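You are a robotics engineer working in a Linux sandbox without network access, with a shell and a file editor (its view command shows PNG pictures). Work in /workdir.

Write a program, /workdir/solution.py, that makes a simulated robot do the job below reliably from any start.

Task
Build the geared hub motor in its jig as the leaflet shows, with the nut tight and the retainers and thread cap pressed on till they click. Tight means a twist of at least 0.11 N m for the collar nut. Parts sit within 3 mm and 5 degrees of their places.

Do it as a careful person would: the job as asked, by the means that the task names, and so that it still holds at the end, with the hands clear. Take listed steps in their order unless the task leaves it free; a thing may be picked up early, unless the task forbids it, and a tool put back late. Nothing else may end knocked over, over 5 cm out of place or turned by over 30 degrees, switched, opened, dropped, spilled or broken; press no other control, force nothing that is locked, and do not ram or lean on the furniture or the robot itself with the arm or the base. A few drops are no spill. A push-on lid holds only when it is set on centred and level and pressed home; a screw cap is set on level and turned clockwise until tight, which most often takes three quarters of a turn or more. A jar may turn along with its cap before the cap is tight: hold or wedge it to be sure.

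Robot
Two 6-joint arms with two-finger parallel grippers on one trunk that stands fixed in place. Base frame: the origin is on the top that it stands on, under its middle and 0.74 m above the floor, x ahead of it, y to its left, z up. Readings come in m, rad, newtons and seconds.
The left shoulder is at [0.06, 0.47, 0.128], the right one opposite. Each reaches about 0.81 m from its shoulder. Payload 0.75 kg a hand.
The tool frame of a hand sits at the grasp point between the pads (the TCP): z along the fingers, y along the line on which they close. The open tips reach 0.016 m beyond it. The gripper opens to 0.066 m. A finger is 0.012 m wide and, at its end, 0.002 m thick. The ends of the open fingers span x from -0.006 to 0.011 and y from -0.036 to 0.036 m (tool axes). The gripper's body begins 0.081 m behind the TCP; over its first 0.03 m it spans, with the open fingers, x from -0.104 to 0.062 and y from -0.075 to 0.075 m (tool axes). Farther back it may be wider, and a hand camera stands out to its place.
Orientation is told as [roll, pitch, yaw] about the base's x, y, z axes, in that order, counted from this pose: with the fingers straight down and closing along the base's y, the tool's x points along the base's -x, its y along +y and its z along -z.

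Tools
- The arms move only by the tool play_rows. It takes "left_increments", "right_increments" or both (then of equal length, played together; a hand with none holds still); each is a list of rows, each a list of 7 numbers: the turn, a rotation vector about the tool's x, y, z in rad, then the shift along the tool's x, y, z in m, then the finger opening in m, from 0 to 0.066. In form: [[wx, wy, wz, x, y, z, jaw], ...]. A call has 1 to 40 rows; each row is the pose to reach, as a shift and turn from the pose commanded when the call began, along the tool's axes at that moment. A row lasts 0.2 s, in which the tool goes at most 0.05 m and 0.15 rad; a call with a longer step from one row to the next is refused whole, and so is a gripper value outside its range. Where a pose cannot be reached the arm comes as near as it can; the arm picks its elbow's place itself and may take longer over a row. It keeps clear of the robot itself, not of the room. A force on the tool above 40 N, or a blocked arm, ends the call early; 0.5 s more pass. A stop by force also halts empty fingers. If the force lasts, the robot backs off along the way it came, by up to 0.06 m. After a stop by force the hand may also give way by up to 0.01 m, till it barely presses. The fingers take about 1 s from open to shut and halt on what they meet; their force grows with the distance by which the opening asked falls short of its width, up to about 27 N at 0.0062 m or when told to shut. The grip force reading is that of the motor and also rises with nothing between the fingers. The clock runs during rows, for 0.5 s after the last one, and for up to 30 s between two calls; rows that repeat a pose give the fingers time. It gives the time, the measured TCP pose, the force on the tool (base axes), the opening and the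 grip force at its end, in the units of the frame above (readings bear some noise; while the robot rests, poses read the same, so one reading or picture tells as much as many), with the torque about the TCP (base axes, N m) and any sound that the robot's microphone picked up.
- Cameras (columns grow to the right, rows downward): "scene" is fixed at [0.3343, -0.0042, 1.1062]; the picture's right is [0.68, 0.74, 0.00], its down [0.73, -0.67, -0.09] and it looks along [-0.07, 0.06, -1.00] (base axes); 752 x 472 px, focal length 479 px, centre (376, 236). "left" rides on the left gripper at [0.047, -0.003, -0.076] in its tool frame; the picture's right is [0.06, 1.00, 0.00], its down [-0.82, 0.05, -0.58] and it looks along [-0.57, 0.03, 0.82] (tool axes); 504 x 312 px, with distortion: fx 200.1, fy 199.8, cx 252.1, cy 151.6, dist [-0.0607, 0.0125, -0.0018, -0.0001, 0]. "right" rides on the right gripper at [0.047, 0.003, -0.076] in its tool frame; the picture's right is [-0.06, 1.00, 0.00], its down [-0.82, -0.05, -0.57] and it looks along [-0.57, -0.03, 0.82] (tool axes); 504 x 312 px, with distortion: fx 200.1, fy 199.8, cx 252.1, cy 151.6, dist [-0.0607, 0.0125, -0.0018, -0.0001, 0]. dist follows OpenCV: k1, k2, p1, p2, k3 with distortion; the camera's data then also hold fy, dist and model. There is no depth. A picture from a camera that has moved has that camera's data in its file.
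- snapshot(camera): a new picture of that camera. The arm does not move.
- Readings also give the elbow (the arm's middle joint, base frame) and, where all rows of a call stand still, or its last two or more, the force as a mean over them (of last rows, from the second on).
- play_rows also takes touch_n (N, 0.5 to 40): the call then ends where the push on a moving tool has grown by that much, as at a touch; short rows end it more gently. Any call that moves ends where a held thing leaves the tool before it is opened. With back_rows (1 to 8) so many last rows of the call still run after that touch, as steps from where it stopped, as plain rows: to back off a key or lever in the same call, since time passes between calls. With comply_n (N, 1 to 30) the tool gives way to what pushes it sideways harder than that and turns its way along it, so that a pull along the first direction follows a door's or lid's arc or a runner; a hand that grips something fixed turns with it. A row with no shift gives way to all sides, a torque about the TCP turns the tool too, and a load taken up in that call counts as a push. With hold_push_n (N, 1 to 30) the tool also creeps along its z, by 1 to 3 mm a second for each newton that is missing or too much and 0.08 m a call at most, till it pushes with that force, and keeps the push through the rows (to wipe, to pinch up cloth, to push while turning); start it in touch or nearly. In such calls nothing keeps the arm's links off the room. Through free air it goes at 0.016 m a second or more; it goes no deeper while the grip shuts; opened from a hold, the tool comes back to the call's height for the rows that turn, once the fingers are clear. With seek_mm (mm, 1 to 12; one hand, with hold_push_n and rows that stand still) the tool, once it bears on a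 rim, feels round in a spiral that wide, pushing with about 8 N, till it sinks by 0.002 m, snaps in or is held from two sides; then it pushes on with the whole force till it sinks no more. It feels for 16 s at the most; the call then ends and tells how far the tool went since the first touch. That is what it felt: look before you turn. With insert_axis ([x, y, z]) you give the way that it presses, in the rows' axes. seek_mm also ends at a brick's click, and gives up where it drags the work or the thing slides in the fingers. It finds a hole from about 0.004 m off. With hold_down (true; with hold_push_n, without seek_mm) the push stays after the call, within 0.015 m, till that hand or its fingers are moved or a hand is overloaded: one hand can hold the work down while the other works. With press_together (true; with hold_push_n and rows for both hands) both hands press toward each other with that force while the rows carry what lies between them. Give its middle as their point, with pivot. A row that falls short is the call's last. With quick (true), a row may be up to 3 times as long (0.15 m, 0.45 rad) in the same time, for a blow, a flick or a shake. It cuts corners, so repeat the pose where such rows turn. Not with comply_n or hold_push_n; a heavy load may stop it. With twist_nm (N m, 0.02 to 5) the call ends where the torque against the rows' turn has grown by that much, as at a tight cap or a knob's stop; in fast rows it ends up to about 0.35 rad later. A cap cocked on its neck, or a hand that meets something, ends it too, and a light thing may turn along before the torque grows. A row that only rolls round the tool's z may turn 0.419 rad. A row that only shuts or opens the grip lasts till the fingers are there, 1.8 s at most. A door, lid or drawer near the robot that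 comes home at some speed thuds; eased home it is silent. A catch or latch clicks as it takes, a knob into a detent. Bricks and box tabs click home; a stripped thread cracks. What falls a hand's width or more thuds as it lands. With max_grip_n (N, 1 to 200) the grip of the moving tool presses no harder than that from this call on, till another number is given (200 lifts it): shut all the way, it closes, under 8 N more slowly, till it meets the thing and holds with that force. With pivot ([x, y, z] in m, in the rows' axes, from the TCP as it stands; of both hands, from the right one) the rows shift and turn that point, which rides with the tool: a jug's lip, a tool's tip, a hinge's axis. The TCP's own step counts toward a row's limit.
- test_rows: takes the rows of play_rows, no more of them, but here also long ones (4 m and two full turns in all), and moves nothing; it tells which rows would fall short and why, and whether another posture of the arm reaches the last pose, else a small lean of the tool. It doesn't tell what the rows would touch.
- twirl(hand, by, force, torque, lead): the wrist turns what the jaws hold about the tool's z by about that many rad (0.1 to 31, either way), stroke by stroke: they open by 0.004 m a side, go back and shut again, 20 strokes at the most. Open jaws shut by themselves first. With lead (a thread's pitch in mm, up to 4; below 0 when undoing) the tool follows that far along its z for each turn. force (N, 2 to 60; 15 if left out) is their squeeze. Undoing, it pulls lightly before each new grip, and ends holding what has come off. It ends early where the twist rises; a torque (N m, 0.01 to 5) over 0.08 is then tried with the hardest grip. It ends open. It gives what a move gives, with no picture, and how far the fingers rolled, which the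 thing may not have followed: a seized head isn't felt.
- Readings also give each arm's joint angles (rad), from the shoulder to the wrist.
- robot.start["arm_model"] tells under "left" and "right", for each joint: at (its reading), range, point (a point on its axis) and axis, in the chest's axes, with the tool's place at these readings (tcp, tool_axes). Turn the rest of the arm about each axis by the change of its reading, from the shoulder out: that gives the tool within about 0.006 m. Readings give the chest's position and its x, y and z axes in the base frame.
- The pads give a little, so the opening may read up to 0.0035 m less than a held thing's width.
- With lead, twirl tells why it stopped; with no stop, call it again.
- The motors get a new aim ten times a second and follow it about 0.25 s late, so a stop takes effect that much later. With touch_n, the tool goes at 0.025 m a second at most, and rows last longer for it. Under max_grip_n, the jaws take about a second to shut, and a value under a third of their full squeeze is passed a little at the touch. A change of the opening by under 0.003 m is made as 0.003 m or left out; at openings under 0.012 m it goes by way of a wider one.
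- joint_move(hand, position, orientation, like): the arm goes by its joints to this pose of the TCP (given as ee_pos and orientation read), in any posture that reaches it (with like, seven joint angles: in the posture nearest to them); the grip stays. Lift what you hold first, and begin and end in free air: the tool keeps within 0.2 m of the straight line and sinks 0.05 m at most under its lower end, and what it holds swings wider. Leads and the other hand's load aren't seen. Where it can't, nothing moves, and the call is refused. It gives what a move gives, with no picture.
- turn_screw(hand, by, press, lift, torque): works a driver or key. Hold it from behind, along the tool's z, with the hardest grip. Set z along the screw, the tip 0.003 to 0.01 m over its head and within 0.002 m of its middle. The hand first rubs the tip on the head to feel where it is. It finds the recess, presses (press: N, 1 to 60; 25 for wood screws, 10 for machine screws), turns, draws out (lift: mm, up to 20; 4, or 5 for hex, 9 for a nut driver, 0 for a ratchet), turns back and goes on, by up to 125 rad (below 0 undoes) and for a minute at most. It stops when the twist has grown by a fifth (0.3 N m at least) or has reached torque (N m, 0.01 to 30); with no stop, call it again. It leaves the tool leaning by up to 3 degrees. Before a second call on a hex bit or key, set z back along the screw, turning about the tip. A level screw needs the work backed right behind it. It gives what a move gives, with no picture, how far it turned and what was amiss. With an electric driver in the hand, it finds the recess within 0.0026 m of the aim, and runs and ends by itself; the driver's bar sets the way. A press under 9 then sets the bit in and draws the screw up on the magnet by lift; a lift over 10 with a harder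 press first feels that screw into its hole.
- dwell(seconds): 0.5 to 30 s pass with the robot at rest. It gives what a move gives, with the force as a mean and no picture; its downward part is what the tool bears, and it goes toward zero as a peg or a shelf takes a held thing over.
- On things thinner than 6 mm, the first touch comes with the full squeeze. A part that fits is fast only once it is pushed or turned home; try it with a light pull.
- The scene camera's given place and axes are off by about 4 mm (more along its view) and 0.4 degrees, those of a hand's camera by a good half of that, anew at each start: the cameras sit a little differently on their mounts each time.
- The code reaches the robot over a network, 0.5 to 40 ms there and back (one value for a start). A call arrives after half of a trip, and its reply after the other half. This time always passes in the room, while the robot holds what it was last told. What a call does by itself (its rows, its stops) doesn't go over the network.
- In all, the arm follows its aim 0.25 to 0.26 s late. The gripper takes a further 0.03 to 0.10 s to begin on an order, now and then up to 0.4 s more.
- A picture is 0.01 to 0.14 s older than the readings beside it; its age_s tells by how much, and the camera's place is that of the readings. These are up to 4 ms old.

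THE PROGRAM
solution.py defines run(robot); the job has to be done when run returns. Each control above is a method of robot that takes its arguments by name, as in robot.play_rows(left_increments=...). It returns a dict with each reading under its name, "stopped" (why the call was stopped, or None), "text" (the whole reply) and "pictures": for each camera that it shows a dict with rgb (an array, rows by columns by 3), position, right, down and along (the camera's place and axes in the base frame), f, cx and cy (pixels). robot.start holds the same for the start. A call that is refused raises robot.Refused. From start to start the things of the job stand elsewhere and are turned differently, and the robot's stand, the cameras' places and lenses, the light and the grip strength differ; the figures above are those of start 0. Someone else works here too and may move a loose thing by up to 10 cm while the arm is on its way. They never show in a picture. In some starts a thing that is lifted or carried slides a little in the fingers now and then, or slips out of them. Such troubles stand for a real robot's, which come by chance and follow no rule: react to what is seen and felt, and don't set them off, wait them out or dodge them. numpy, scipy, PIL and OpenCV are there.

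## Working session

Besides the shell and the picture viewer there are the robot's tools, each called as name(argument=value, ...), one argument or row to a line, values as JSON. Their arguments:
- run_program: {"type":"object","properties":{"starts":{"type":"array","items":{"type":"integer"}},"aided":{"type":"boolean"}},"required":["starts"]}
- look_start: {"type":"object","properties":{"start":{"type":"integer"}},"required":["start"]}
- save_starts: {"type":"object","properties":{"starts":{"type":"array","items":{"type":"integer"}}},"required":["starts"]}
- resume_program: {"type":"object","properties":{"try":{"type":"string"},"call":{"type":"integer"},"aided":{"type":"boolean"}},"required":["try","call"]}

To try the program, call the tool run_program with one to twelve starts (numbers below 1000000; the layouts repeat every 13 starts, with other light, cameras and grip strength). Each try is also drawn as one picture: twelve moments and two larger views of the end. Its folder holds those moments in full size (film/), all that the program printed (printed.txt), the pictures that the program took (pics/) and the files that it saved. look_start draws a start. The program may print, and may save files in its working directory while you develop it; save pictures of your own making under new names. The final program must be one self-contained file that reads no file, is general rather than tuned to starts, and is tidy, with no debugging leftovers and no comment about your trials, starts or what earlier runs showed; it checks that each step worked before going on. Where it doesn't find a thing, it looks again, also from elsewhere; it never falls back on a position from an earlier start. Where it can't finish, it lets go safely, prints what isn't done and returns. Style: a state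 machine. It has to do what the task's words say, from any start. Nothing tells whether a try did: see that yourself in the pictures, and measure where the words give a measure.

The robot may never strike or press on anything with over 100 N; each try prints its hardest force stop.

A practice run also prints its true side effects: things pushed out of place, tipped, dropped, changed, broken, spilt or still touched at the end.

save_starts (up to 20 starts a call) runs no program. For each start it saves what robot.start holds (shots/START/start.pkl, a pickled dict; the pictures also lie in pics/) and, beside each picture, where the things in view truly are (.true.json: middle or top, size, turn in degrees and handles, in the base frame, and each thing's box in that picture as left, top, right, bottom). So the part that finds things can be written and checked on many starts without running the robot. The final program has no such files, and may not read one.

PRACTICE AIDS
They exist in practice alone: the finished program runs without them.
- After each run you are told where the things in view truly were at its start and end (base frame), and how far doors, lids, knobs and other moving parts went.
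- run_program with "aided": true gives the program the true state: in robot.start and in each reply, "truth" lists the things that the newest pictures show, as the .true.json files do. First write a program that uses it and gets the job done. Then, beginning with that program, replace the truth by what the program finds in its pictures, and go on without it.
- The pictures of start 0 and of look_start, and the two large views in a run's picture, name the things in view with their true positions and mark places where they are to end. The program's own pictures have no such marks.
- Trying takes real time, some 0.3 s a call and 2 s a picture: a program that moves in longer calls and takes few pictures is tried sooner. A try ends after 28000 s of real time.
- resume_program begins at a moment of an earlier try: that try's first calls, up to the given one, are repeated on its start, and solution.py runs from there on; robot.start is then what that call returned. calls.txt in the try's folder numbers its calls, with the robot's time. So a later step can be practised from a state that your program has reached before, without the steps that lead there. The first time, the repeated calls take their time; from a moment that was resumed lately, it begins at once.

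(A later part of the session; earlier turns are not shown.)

View /workdir/v/a.png

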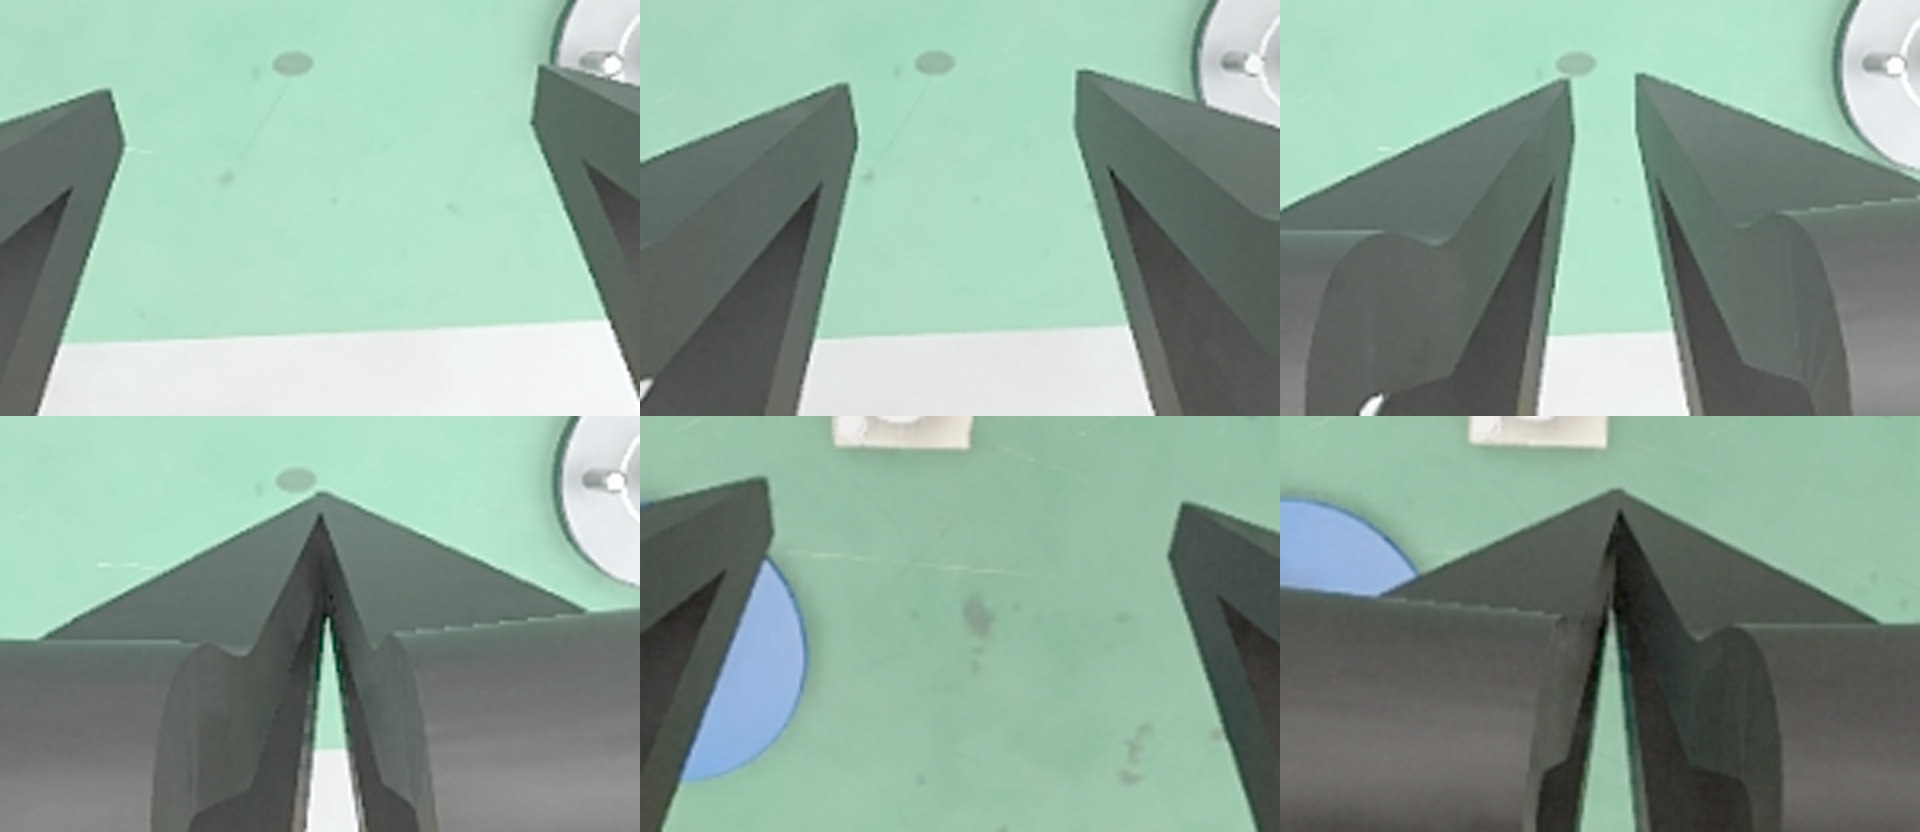

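```bash
cd /workdir && ls -la . src runs v | head -150
```

```text
.:
total 92
drwxr-xr-x  8 agent agent 4096 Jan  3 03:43 .
drwxr-xr-x 22 root  root  4096 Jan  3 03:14 ..
-rw-r--r--  1 agent agent 1053 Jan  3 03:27 cam.py
-rw-r--r--  1 agent agent  833 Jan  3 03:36 dev.py
-rw-r--r--  1 agent agent 3083 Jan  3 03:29 fit1.py
-rw-r--r--  1 agent agent 1496 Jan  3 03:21 kin.py
-rw-r--r--  1 agent agent 1962 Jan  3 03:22 lib0.py
drwxr-xr-x  2 agent agent 4096 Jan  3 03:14 pics
-rw-r--r--  1 agent agent 1167 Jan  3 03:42 prof.py
-rw-r--r--  1 agent agent 2276 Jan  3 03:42 prof2.py
-rw-r--r--  1 agent agent 1877 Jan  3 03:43 prof3.py
drwxr-xr-x 12 agent agent 4096 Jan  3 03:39 runs
-rw-r--r--  1 agent agent 5011 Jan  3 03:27 sfm.py
drwxr-xr-x 15 agent agent 4096 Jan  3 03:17 shots
-rw-r--r--  1 agent agent 5555 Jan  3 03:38 solution.py
drwxr-xr-x  2 agent agent 4096 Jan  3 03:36 src
drwxr-xr-x  3 agent agent 4096 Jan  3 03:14 start0
-rw-r--r--  1 agent agent  744 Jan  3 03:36 t1.py
-rw-r--r--  1 agent agent 1483 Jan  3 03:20 tools.py
drwxr-xr-x  2 agent agent 4096 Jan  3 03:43 v

runs:
total 48
drwxr-xr-x 12 agent agent 4096 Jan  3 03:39 .
drwxr-xr-x  8 agent agent 4096 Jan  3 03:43 ..
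drwxr-xr-x  3 agent agent 4096 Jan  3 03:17 002_start1
drwxr-xr-x  4 agent agent 4096 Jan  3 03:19 003_start0
drwxr-xr-x  4 agent agent 4096 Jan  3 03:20 004_start0
drwxr-xr-x  4 agent agent 4096 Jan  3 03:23 005_start0
drwxr-xr-x  4 agent agent 4096 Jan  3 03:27 006_start0
drwxr-xr-x  4 agent agent 4096 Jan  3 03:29 006_start11
drwxr-xr-x  4 agent agent 4096 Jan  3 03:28 006_start4
drwxr-xr-x  4 agent agent 4096 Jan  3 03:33 007_start0
drwxr-xr-x  4 agent agent 4096 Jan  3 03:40 008_start0
drwxr-xr-x  4 agent agent 4096 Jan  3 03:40 008_start4

src:
total 28
drwxr-xr-x 2 agent agent  4096 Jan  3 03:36 .
drwxr-xr-x 8 agent agent  4096 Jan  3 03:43 ..
-rw-r--r-- 1 agent agent  4568 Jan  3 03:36 10_geometry.py
-rw-r--r-- 1 agent agent 10266 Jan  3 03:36 20_model.py

v:
total 166392
drwxr-xr-x 2 agent agent     4096 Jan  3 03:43 .
drwxr-xr-x 8 agent agent     4096 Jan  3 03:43 ..
-rw-r--r-- 1 agent agent  1216587 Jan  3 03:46 a.png
-rw-r--r-- 1 agent agent  3187267 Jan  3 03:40 b.png
-rw-r--r-- 1 agent agent 35053986 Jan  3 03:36 cal0.pkl
-rw-r--r-- 1 agent agent 34370561 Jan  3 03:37 cal11.pkl
-rw-r--r-- 1 agent agent 34208166 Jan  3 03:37 cal4.pkl
-rw-r--r-- 1 agent agent      874 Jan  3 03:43 centres.pkl
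-rw-r--r-- 1 agent agent      908 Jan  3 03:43 centres2.pkl
-rw-r--r-- 1 agent agent  1152000 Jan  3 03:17 o0.png
-rw-r--r-- 1 agent agent  1082281 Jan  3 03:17 o1.png
-rw-r--r-- 1 agent agent  1005882 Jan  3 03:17 o10.png
-rw-r--r-- 1 agent agent  1120714 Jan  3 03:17 o11.png
-rw-r--r-- 1 agent agent  1033539 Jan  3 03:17 o12.png
-rw-r--r-- 1 agent agent  1145311 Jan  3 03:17 o2.png
-rw-r--r-- 1 agent agent  1130643 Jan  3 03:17 o3.png
-rw-r--r-- 1 agent agent  1079106 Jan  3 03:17 o4.png
-rw-r--r-- 1 agent agent  1149898 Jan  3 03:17 o5.png
-rw-r--r-- 1 agent agent  1251206 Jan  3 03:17 o6.png
-rw-r--r-- 1 agent agent  1142792 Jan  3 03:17 o7.png
-rw-r--r-- 1 agent agent  1083667 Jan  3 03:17 o8.png
-rw-r--r-- 1 agent agent  1294763 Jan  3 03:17 o9.png
-rw-r--r-- 1 agent agent  4889566 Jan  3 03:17 oall.png
-rw-r--r-- 1 agent agent 33184527 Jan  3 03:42 partviews.pkl
-rw-r--r-- 1 agent agent  2555437 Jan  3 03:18 s10.png
-rw-r--r-- 1 agent agent  2483276 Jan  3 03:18 s11.png
-rw-r--r-- 1 agent agent  2523932 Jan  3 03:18 s2.png
-rw-r--r-- 1 agent agent  1962758 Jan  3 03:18 s8.png
```

```bash
cd /workdir && cat src/10_geometry.py src/20_model.py dev.py tools.py lib0.py
```

```text
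import cv2
import numpy as np
from scipy.spatial.transform import Rotation

MM = 1e-3
DEG = np.pi / 180
UP = np.array([0.0, 0.0, 1.0])
HANDS = ("left", "right")
JOINTS = [0, 1, 3, 4, 5, 6]
FINGERS_DOWN = np.diag([-1.0, 1.0, -1.0])


# ---------------------------------------------------------------- geometry

def turn(vector):
    """Rotation matrix of a rotation vector."""
    return cv2.Rodrigues(np.asarray(vector, float).reshape(3, 1))[0]


def turn_of(matrix):
    """Rotation vector of a rotation matrix."""
    return Rotation.from_matrix(matrix).as_rotvec()


def unit(vector):
    return vector / np.linalg.norm(vector, axis=-1, keepdims=True)


def wrap(angle, period=2 * np.pi):
    return (angle + period / 2) % period - period / 2


def heading(angle):
    return np.array([np.cos(angle), np.sin(angle), 0.0])


def at_height(point, z):
    return np.array([point[0], point[1], z])


def attitude(azimuth, lean=0.0):
    """Tool axes with the camera facing azimuth; a positive lean tips the fingers that way."""
    return turn(UP * azimuth) @ turn([0, -lean, 0]) @ FINGERS_DOWN


class Pose:
    """A rigid frame: origin p, axes in the columns of R."""

    def __init__(self, p=(0, 0, 0), R=None):
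        self.p = np.array(p, float)
        self.R = np.eye(3) if R is None else np.array(R, float)

    def __matmul__(self, other):
        return Pose(self.p + self.R @ other.p, self.R @ other.R)

    def inverse(self):
        return Pose(-self.R.T @ self.p, self.R.T)

    def apply(self, points):
        return np.asarray(points) @ self.R.T + self.p

    def local(self, points):
        return (np.asarray(points) - self.p) @ self.R

    def moved(self, step):
        """Shifted by step[:3] and turned about its origin by step[3:], in the outer axes."""
        return Pose(self.p + step[:3], turn(step[3:6]) @ self.R if len(step) > 3 else self.R)

    def minus(self, other):
        """The step that takes the other pose to this one."""
        return np.r_[self.p - other.p, turn_of(self.R @ other.R.T)]


def slopes(function, size, step=1e-5):
    """Value and Jacobian of a vector function at zero."""
    value = function(np.zeros(size))
    return value, np.stack([(function(e * step) - value) / step for e in np.eye(size)], -1)


class View:
    """A picture with its lens and the camera's pose (axes: right, down, along)."""

    def __init__(self, picture):
        self.rgb = np.ascontiguousarray(picture["rgb"])
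        self.focal = np.array([picture["f"], picture.get("fy", picture["f"])])
        self.centre = np.array([picture["cx"], picture["cy"]])
        self.dist = np.array(picture.get("dist", np.zeros(5)), float)
        left, _, right = np.linalg.svd(np.array([picture[k] for k in ("right", "down", "along")]).T)
        self.read = Pose(picture["position"], left @ right)
        self.pose = self.read

    def bend(self, x, y):
        k1, k2, p1, p2, k3 = self.dist.tolist()
        r2 = np.minimum(x * x + y * y, 3.0)
        gain = 1 + r2 * (k1 + r2 * (k2 + r2 * k3))
        return (x * gain + 2 * p1 * x * y + p2 * (r2 + 2 * x * x),
                y * gain + p1 * (r2 + 2 * y * y) + 2 * p2 * x * y)

    def pixels(self, points):
        local = self.pose.local(points)
        depth = np.maximum(local[..., 2], 1e-4)
        return np.stack(self.bend(local[..., 0] / depth, local[..., 1] / depth), -1) * self.focal + self.centre

    def rays(self, pixels):
        """Directions of pixels in the camera's own axes, with unit depth."""
        seen = (np.asarray(pixels, float) - self.centre) / self.focal
        flat = seen.copy()
        for _ in range(10):
            flat += seen - np.stack(self.bend(flat[..., 0], flat[..., 1]), -1)
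        return np.concatenate([flat, np.ones_like(flat[..., :1])], -1)

    def on_level(self, pixels, z):
        rays = self.rays(pixels) @ self.pose.R.T
        return self.pose.p + rays * ((z - self.pose.p[2]) / rays[..., 2:])

    def shows(self, pixels, margin=2):
        size = np.array(self.rgb.shape[1::-1])
        return ((pixels >= margin) & (pixels <= size - 1 - margin)).all(-1)


def sample(image, pixels, mode=cv2.INTER_LINEAR):
    """Image values at an array of pixel positions."""
    grid = np.asarray(pixels, np.float32)
    flat = grid.reshape(-1, grid.shape[-2], 2)
    return cv2.remap(image, flat, None, mode).reshape(grid.shape[:-1] + image.shape[2:])


def level_grid(low, high, pitch, z):
    xs, ys = np.arange(low[0], high[0], pitch), np.arange(low[1], high[1], pitch)
    return np.stack(np.broadcast_arrays(xs[:, None], ys[None], z), -1)


# ---------------------------------------------------------------- arm model and self-calibration

CAMERA_ON_HAND = np.array([0.047, 0.0, -0.076])
LINK_MASSES = (0.8, 0.32, 0.4, 0.12, 0.55)
ERROR_SPREAD = np.r_[np.array([0.6, 0.6, 0.6, 3, 3, 4]) * DEG,   # joint offsets
                     np.array([0.08, 0.15, 0.3]) * DEG,          # bending per N m
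                     [2 * MM] * 3, [0.3 * DEG] * 2,              # place of the arm's foot
                     [1 * MM] * 2,                               # link lengths
                     [4 * MM] * 3, [0.3 * DEG] * 3]              # camera mount
READING_NOISE = np.r_[[0.2 * MM] * 3, [0.05 * DEG] * 3]
FEATURE_NOISE = 0.6 / 200
MAP_PITCH = 0.8 * MM
BENCH_LOW, BENCH_HIGH = np.array([-0.10, -0.56]), np.array([0.43, 0.56])


class ArmModel:
    """Kinematics of one arm, and the errors that lie between its readings and its true pose."""

    def __init__(self, start, hand):
        model = start["arm_model"][hand]
        chest = np.array(start["chest position"])
        left, _, right = np.linalg.svd(np.array(model["tool_axes"]).T)
        self.home = np.array(model["at"])[JOINTS]
        self.limits = np.array(model["range"])[JOINTS]
        self.points = np.array(model["point"])[JOINTS] + chest
        self.axes = unit(np.array(model["axis"])[JOINTS])
        self.tool = Pose(np.array(model["tcp"]) + chest, left @ right)
        self.errors = np.zeros(len(ERROR_SPREAD))
        self.certainty = np.diag(ERROR_SPREAD ** -2.0)
        self.mount = Pose(CAMERA_ON_HAND)
        self.fingers = Pose()

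    def chain(self, q):
        """Tool pose, joint points and joint axes."""
        frame, points, axes = Pose(), [], []
        for point, axis, angle in zip(self.points, self.axes, q - self.home):
            points.append(frame.apply(point))
            axes.append(frame.R @ axis)
            R = turn(axis * angle)
            frame = frame @ Pose(point - R @ point, R)
        return frame @ self.tool, np.array(points), np.array(axes)

    def forward(self, q):
        return self.chain(q)[0]

    def jacobian(self, q, point=None):
        tool, points, axes = self.chain(q)
        return np.vstack([np.cross(axes, (tool.p if point is None else point) - points).T, axes.T])

    def solve(self, goal, q, forward=None):
        """Joint angles near q that give the goal, and the distance that remains."""
        q = np.array(q, float)
        for _ in range(50):
            gap = goal.minus((forward or self.forward)(q))
            if np.abs(gap).max() < 2e-6:
                break
            J = self.jacobian(q)
            step = np.linalg.solve(J.T @ J + 1e-6 * np.eye(6), J.T @ gap)
            q += step * min(1.0, 0.3 / np.abs(step).max())
        return q, np.abs(gap).max()

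    def true_tool(self, q, errors=None):
        e = self.errors if errors is None else errors
        tool, points, axes = self.chain(q)
        centres = np.vstack([(points[1:5] + points[2:6]) / 2, tool.apply([-0.012, 0, -0.09])])
        weights = -9.81 * np.outer(LINK_MASSES, UP)
        bent = q + e[:6]
        for joint, give in zip((1, 2, 4), e[6:9]):
            bent[joint] += give * np.cross(centres - points[joint], weights)[joint - 1:].sum(0) @ axes[joint]
        tool, points, _ = self.chain(bent)
        tool.p += e[14] * unit(points[2] - points[1]) + e[15] * unit(points[4] - points[2])
        tip = turn([e[12], e[13], 0])
        return Pose(points[0] - tip @ points[0] + e[9:12], tip) @ tool

    def true_camera(self, q, errors=None):
        e = self.errors if errors is None else errors
        return self.true_tool(q, e) @ self.mount.moved(e[16:22])

    def true_hand(self, q):
        """True pose of the grasp point between the finger pads."""
        return self.true_camera(q) @ self.fingers


def bench_mask(rgb):
    """Pixels that show the green bench top."""
    red, green, blue = cv2.split(cv2.GaussianBlur(rgb, (0, 0), 1).astype(np.float32) + 1)
    mask = ((green > 1.1 * red) & (green > 1.03 * blue) & (green > 60)).astype(np.uint8)
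    return cv2.erode(cv2.morphologyEx(mask, cv2.MORPH_CLOSE, np.ones((3, 3))), np.ones((7, 7)))


def bench_features(view):
    """Stains on the bench top: their rays in the view and their descriptors seen from above."""
    foot = view.pose.p[:2]
    reach = min(0.36, 2.0 * view.pose.p[2])
    low, high = np.maximum(foot - reach, BENCH_LOW), np.minimum(foot + reach, BENCH_HIGH)
    grid = level_grid(low, high, MAP_PITCH, 0.0).astype(np.float32)
    pixels = view.pixels(grid)
    shade = sample(np.log(view.rgb[..., 1].astype(np.float32) + 5), pixels, cv2.INTER_CUBIC)
    mask = sample(bench_mask(view.rgb), pixels, cv2.INTER_NEAREST)
    mask = (mask * (np.linalg.norm(grid[..., :2] - foot, axis=-1) < reach)).astype(np.float32)
    ground = cv2.GaussianBlur(shade * mask, (0, 0), 10) / (cv2.GaussianBlur(mask, (0, 0), 10) + 1e-4)
    image = np.clip(128 + 400 * cv2.GaussianBlur((shade - ground) * mask, (0, 0), 1.2), 0, 255).astype(np.uint8)
    sift = cv2.SIFT_create(contrastThreshold=0.02)
    found = {k.pt: k for k in sift.detect(image, cv2.erode(mask.astype(np.uint8), np.ones((7, 7)))) if k.size < 18}
    keys = sorted(found.values(), key=lambda k: -k.response)[:350]
    if not keys:
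        return np.zeros((0, 3)), np.zeros((0, 128), np.float32)
    for key in keys:
        key.angle = 0
    keys, descriptors = sift.compute(image, keys)
    flat = low + (np.array([k.pt[::-1] for k in keys]) - 0.25) * MAP_PITCH
    local = view.pose.local(np.c_[flat, np.zeros(len(flat))])
    return local / local[:, 2:], descriptors


def on_bench(pose, rays):
    rays = rays @ pose.R.T
    return pose.p - rays * (pose.p[2] / rays[:, 2:])


def match_features(a, b, radius):
    """Index pairs of the stains that two views share."""
    if min(len(a.stains), len(b.stains)) < 8:
        return [], []
    here, there = (on_bench(v.pose, v.stains)[:, :2] for v in (a, b))
    unlike = (a.looks ** 2).sum(1)[:, None] + (b.looks ** 2).sum(1) - 2 * a.looks @ b.looks.T
    unlike[np.linalg.norm(here[:, None] - there, axis=-1) > radius] = np.inf
    best = unlike.argmin(1)
    i = np.flatnonzero((unlike.argmin(0)[best] == np.arange(len(best))) & (unlike.min(1) < 230 ** 2))
    if len(i) < 9:
        return [], []
    _, inliers = cv2.findHomography(here[i] / MM, there[best[i]] / MM, cv2.RANSAC, 1.2)
    i = i[inliers[:, 0] > 0] if inliers is not None and inliers.sum() >= 9 else i[:0]
    return i, best[i]


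class BenchMap:
    """The bench top's stains; views that share them give true camera poses and the arms' errors."""

    def __init__(self, models):
        self.models = models
        self.views = []

    def calibrate(self, views):
        """Adjust all survey views and both arm models together."""
        for radius in (0.06, 0.004):
            for view in views:
                view.stains, view.looks = bench_features(view)
            links = [(a, b, *match_features(a, b, radius)) for n, a in enumerate(views) for b in views[:n]]
            links = [link for link in links if len(link[2])]
            result = self.adjust(views, links, (8, 8, 4, 2, 1, 1, 1), keep=radius < 0.01)
        self.views = list(views)
        return result

    def locate(self, view):
        """Refine a new view's pose on the map, and the model of its arm with it."""
        view.stains, view.looks = bench_features(view)
        links = [(old, view, *match_features(old, view, 0.006)) for old in self.views]
        links = sorted((link for link in links if len(link[2])), key=lambda link: -len(link[2]))[:4]
        return self.adjust([view], links, (3, 1, 1), keep=True) if links else (0, 0.0)

    def adjust(self, views, links, scales, keep):
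        hands = sorted({view.hand for view in views})
        count = len(ERROR_SPREAD)
        slots = {id(view): np.arange(6) + 6 * n for n, view in enumerate(views)}
        slots.update({hand: np.arange(count) + 6 * len(views) + count * n for n, hand in enumerate(hands)})
        size = 6 * len(views) + count * len(hands)
        errors = {hand: self.models[hand].errors.copy() for hand in hands}
        misses = np.zeros(0)
        for scale in scales:
            normal, pull, misses = np.zeros((size, size)), np.zeros(size), [np.zeros(0)]

            def add(index, J, value, weight):
                normal[np.ix_(index, index)] += J.T @ (J * weight[:, None])
                pull[index] -= J.T @ (weight * value)

            for hand in hands:
                model = self.models[hand]
                normal[np.ix_(slots[hand], slots[hand])] += model.certainty
                pull[slots[hand]] -= model.certainty @ (errors[hand] - model.errors)
            for view in views:
                model, e = self.models[view.hand], errors[view.hand]
                gap, J = slopes(lambda d: view.pose.minus(model.true_camera(view.q, e + d)), count)
                add(np.r_[slots[id(view)], slots[view.hand]], np.c_[np.eye(6), J], gap, READING_NOISE ** -2.0)
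            for a, b, i, j in links:
                def transfer(d):
                    seen = b.pose.moved(d[6:]).local(on_bench(a.pose.moved(d[:6]), a.stains[i]))
                    return (seen[:, :2] / seen[:, 2:] - b.stains[j, :2]).ravel()

                gap, J = slopes(transfer, 12)
                miss = np.linalg.norm(gap.reshape(-1, 2), axis=1) / FEATURE_NOISE
                weight = np.repeat(FEATURE_NOISE ** -2 / (1 + (miss / scale) ** 2), 2)
                misses.append(miss)
                if id(a) in slots:
                    add(np.r_[slots[id(a)], slots[id(b)]], J, gap, weight)
                else:
                    add(slots[id(b)], J[:, 6:], gap, weight)
            step = np.linalg.solve(normal, pull)
            for view in views:
                view.pose = view.pose.moved(step[slots[id(view)]])
            for hand in hands:
                errors[hand] += step[slots[hand]]
        if keep:
            spread = np.linalg.inv(normal)
            for hand in hands:
                self.models[hand].errors = errors[hand]
                self.models[hand].certainty = np.linalg.inv(spread[np.ix_(slots[hand], slots[hand])])
        misses = np.concatenate(misses)
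        return len(misses), np.median(misses) if len(misses) else 0.0
import glob,pickle,json,sys,time
for f in sorted(glob.glob('/workdir/src/[1-8]*.py')): exec(compile(open(f).read(),f,'exec'))
from tools import sheet,save,load,truth
np.set_printoptions(precision=2,suppress=True,linewidth=170)
def readpose(o,h): return Pose(o[h+'_ee_pos'],Rotation.from_euler('xyz',o[h+'_orientation']).as_matrix()@FINGERS_DOWN)
def calviews(run):
    st,out=pickle.load(open(run+'/cal.pkl','rb')); M={h:ArmModel(st,h) for h in HANDS}; V=[]
    for h in HANDS:
        ms=[readpose(o,h).inverse()@View(p).read for hh,o,p in out if hh==h]
        M[h].mount=ms[0].moved(np.mean([m.minus(ms[0]) for m in ms],0))
    for h,o,p in out:
        v=View(p); v.hand=h; v.ee=readpose(o,h); v.qj=np.array(o[h+'_joint angles'])[JOINTS]
        v.q=M[h].solve(v.read@M[h].mount.inverse(),v.qj)[0]; V.append(v)
    return st,M,V
import pickle, json, numpy as np, cv2
def load(s): return pickle.load(open(f'/workdir/shots/{s}/start.pkl','rb'))
def truth(s): return json.load(open(f'/workdir/shots/{s}/pics/000_scene.true.json'))['things']
def save(p,rgb): cv2.imwrite(p,cv2.cvtColor(np.ascontiguousarray(rgb),cv2.COLOR_RGB2BGR))
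def ortho(pic,z=0.0,x0=-0.3,x1=0.45,y0=-0.6,y1=0.6,res=0.001):
    xs=np.arange(x1,x0,-res); ys=np.arange(y1,y0,-res)
    X,Y=np.meshgrid(xs,ys,indexing='ij')
    P=np.stack([X,Y,np.full_like(X,z)],-1)-np.array(pic['position'])
    d=P@np.array(pic['along'])
    u=P@np.array(pic['right'])/d*pic['f']+pic['cx']; v=P@np.array(pic['down'])/d*pic['f']+pic['cy']
    return cv2.remap(pic['rgb'],u.astype(np.float32),v.astype(np.float32),cv2.INTER_CUBIC)
import glob,sys
def sheet(files,out,cols=2,fx=2,crop=None,label=True):
    ims=[]
    for f in files:
        im=cv2.imread(f) if isinstance(f,str) else f
        if crop: im=im[crop[1]:crop[3],crop[0]:crop[2]]
        im=cv2.resize(im,None,fx=fx,fy=fx,interpolation=cv2.INTER_CUBIC if fx>=1 else cv2.INTER_AREA)
        if label and isinstance(f,str): cv2.putText(im,f.split('/')[-1][:-4],(4,16),0,.5,(0,255,255),1)
        ims.append(im)
    H=max(i.shape[0] for i in ims); W=max(i.shape[1] for i in ims)
    ims=[cv2.copyMakeBorder(i,0,H-i.shape[0],0,W-i.shape[1],0) for i in ims]
    while len(ims)%cols: ims.append(np.zeros_like(ims[0]))
    cv2.imwrite(out,np.vstack([np.hstack(ims[i:i+cols]) for i in range(0,len(ims),cols)]))
import numpy as np, cv2, pickle, time
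from scipy.spatial.transform import Rotation as Rot
R0=np.diag([-1.,1,-1])
def rpy(r,p,y): return Rot.from_euler('xyz',[r,p,y]).as_matrix()@R0
def to_rpy(R): return Rot.from_matrix(R@R0).as_euler('xyz')
D=np.pi/180
class B:
    def __init__(s,robot):
        s.r=robot; s.last=robot.start; s.jaw={'left':.066,'right':.066}; s.log=[]
    def pose(s,h): return np.array(s.last[h+'_ee_pos']), rpy(*s.last[h+'_orientation'])
    def call(s,name,**k):
        o=getattr(s.r,name)(**k)
        if 'left_ee_pos' in o: s.last=o
        return o
    def go(s,h,p,R,jaw=None,v=.03,w=.12,**k):
        p0,Q=s.pose(h)
        if jaw is not None: s.jaw[h]=jaw
        d=Q.T@(np.array(p)-p0); rv=Rot.from_matrix(Q.T@R).as_rotvec()
        n=int(max(1,np.ceil(np.linalg.norm(d)/v),np.ceil(np.linalg.norm(rv)/w)))
        n=min(n,40)
        rows=[[*(rv*i/n),*(d*i/n),s.jaw[h]] for i in range(1,n+1)]
        rows=[[float(x) for x in r] for r in rows]
        o=s.call('play_rows',**{h+'_increments':rows},**k)
        p1,Q1=s.pose(h)
        print(h,'go',np.round(p,4),'err',np.round((p1-p)*1000,1),np.round(Rot.from_matrix(Q1@R.T).as_rotvec()/D,1),o['stopped'],o[h+'_ft_force'],o[h+'_joint angles'],list(o.get('pictures',{})))
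        return o
    def snap(s,c):
        o=s.call('snapshot',camera=c); s.log.append(o); return o['pictures'][c]
CAM=np.array([.047,0,-.076])
def hand(az,tilt):
    """camera looks toward azimuth az; tilt>0 leans the fingers that way"""
    return Rot.from_euler('z',az).as_matrix()@rpy(0,-tilt,0)
def viewpose(t,dist,az,zen,off=15*D):
    R=hand(az,zen+off-35*D)
    d=np.array([np.sin(zen)*np.cos(az),np.sin(zen)*np.sin(az),-np.cos(zen)])
    return np.array(t)-dist*d-R@CAM,R
def view(b,h,t,dist,az,zen,off=15,zs=None):
    p,R=viewpose(t,dist,az*D,zen*D,off*D)
    if zs:
        p0,Q=b.pose(h); b.go(h,[p0[0],p0[1],max(zs,p0[2])],Q); b.go(h,[p[0],p[1],max(zs,p[2])],R)
    b.go(h,p,R); return b.snap(h)
```

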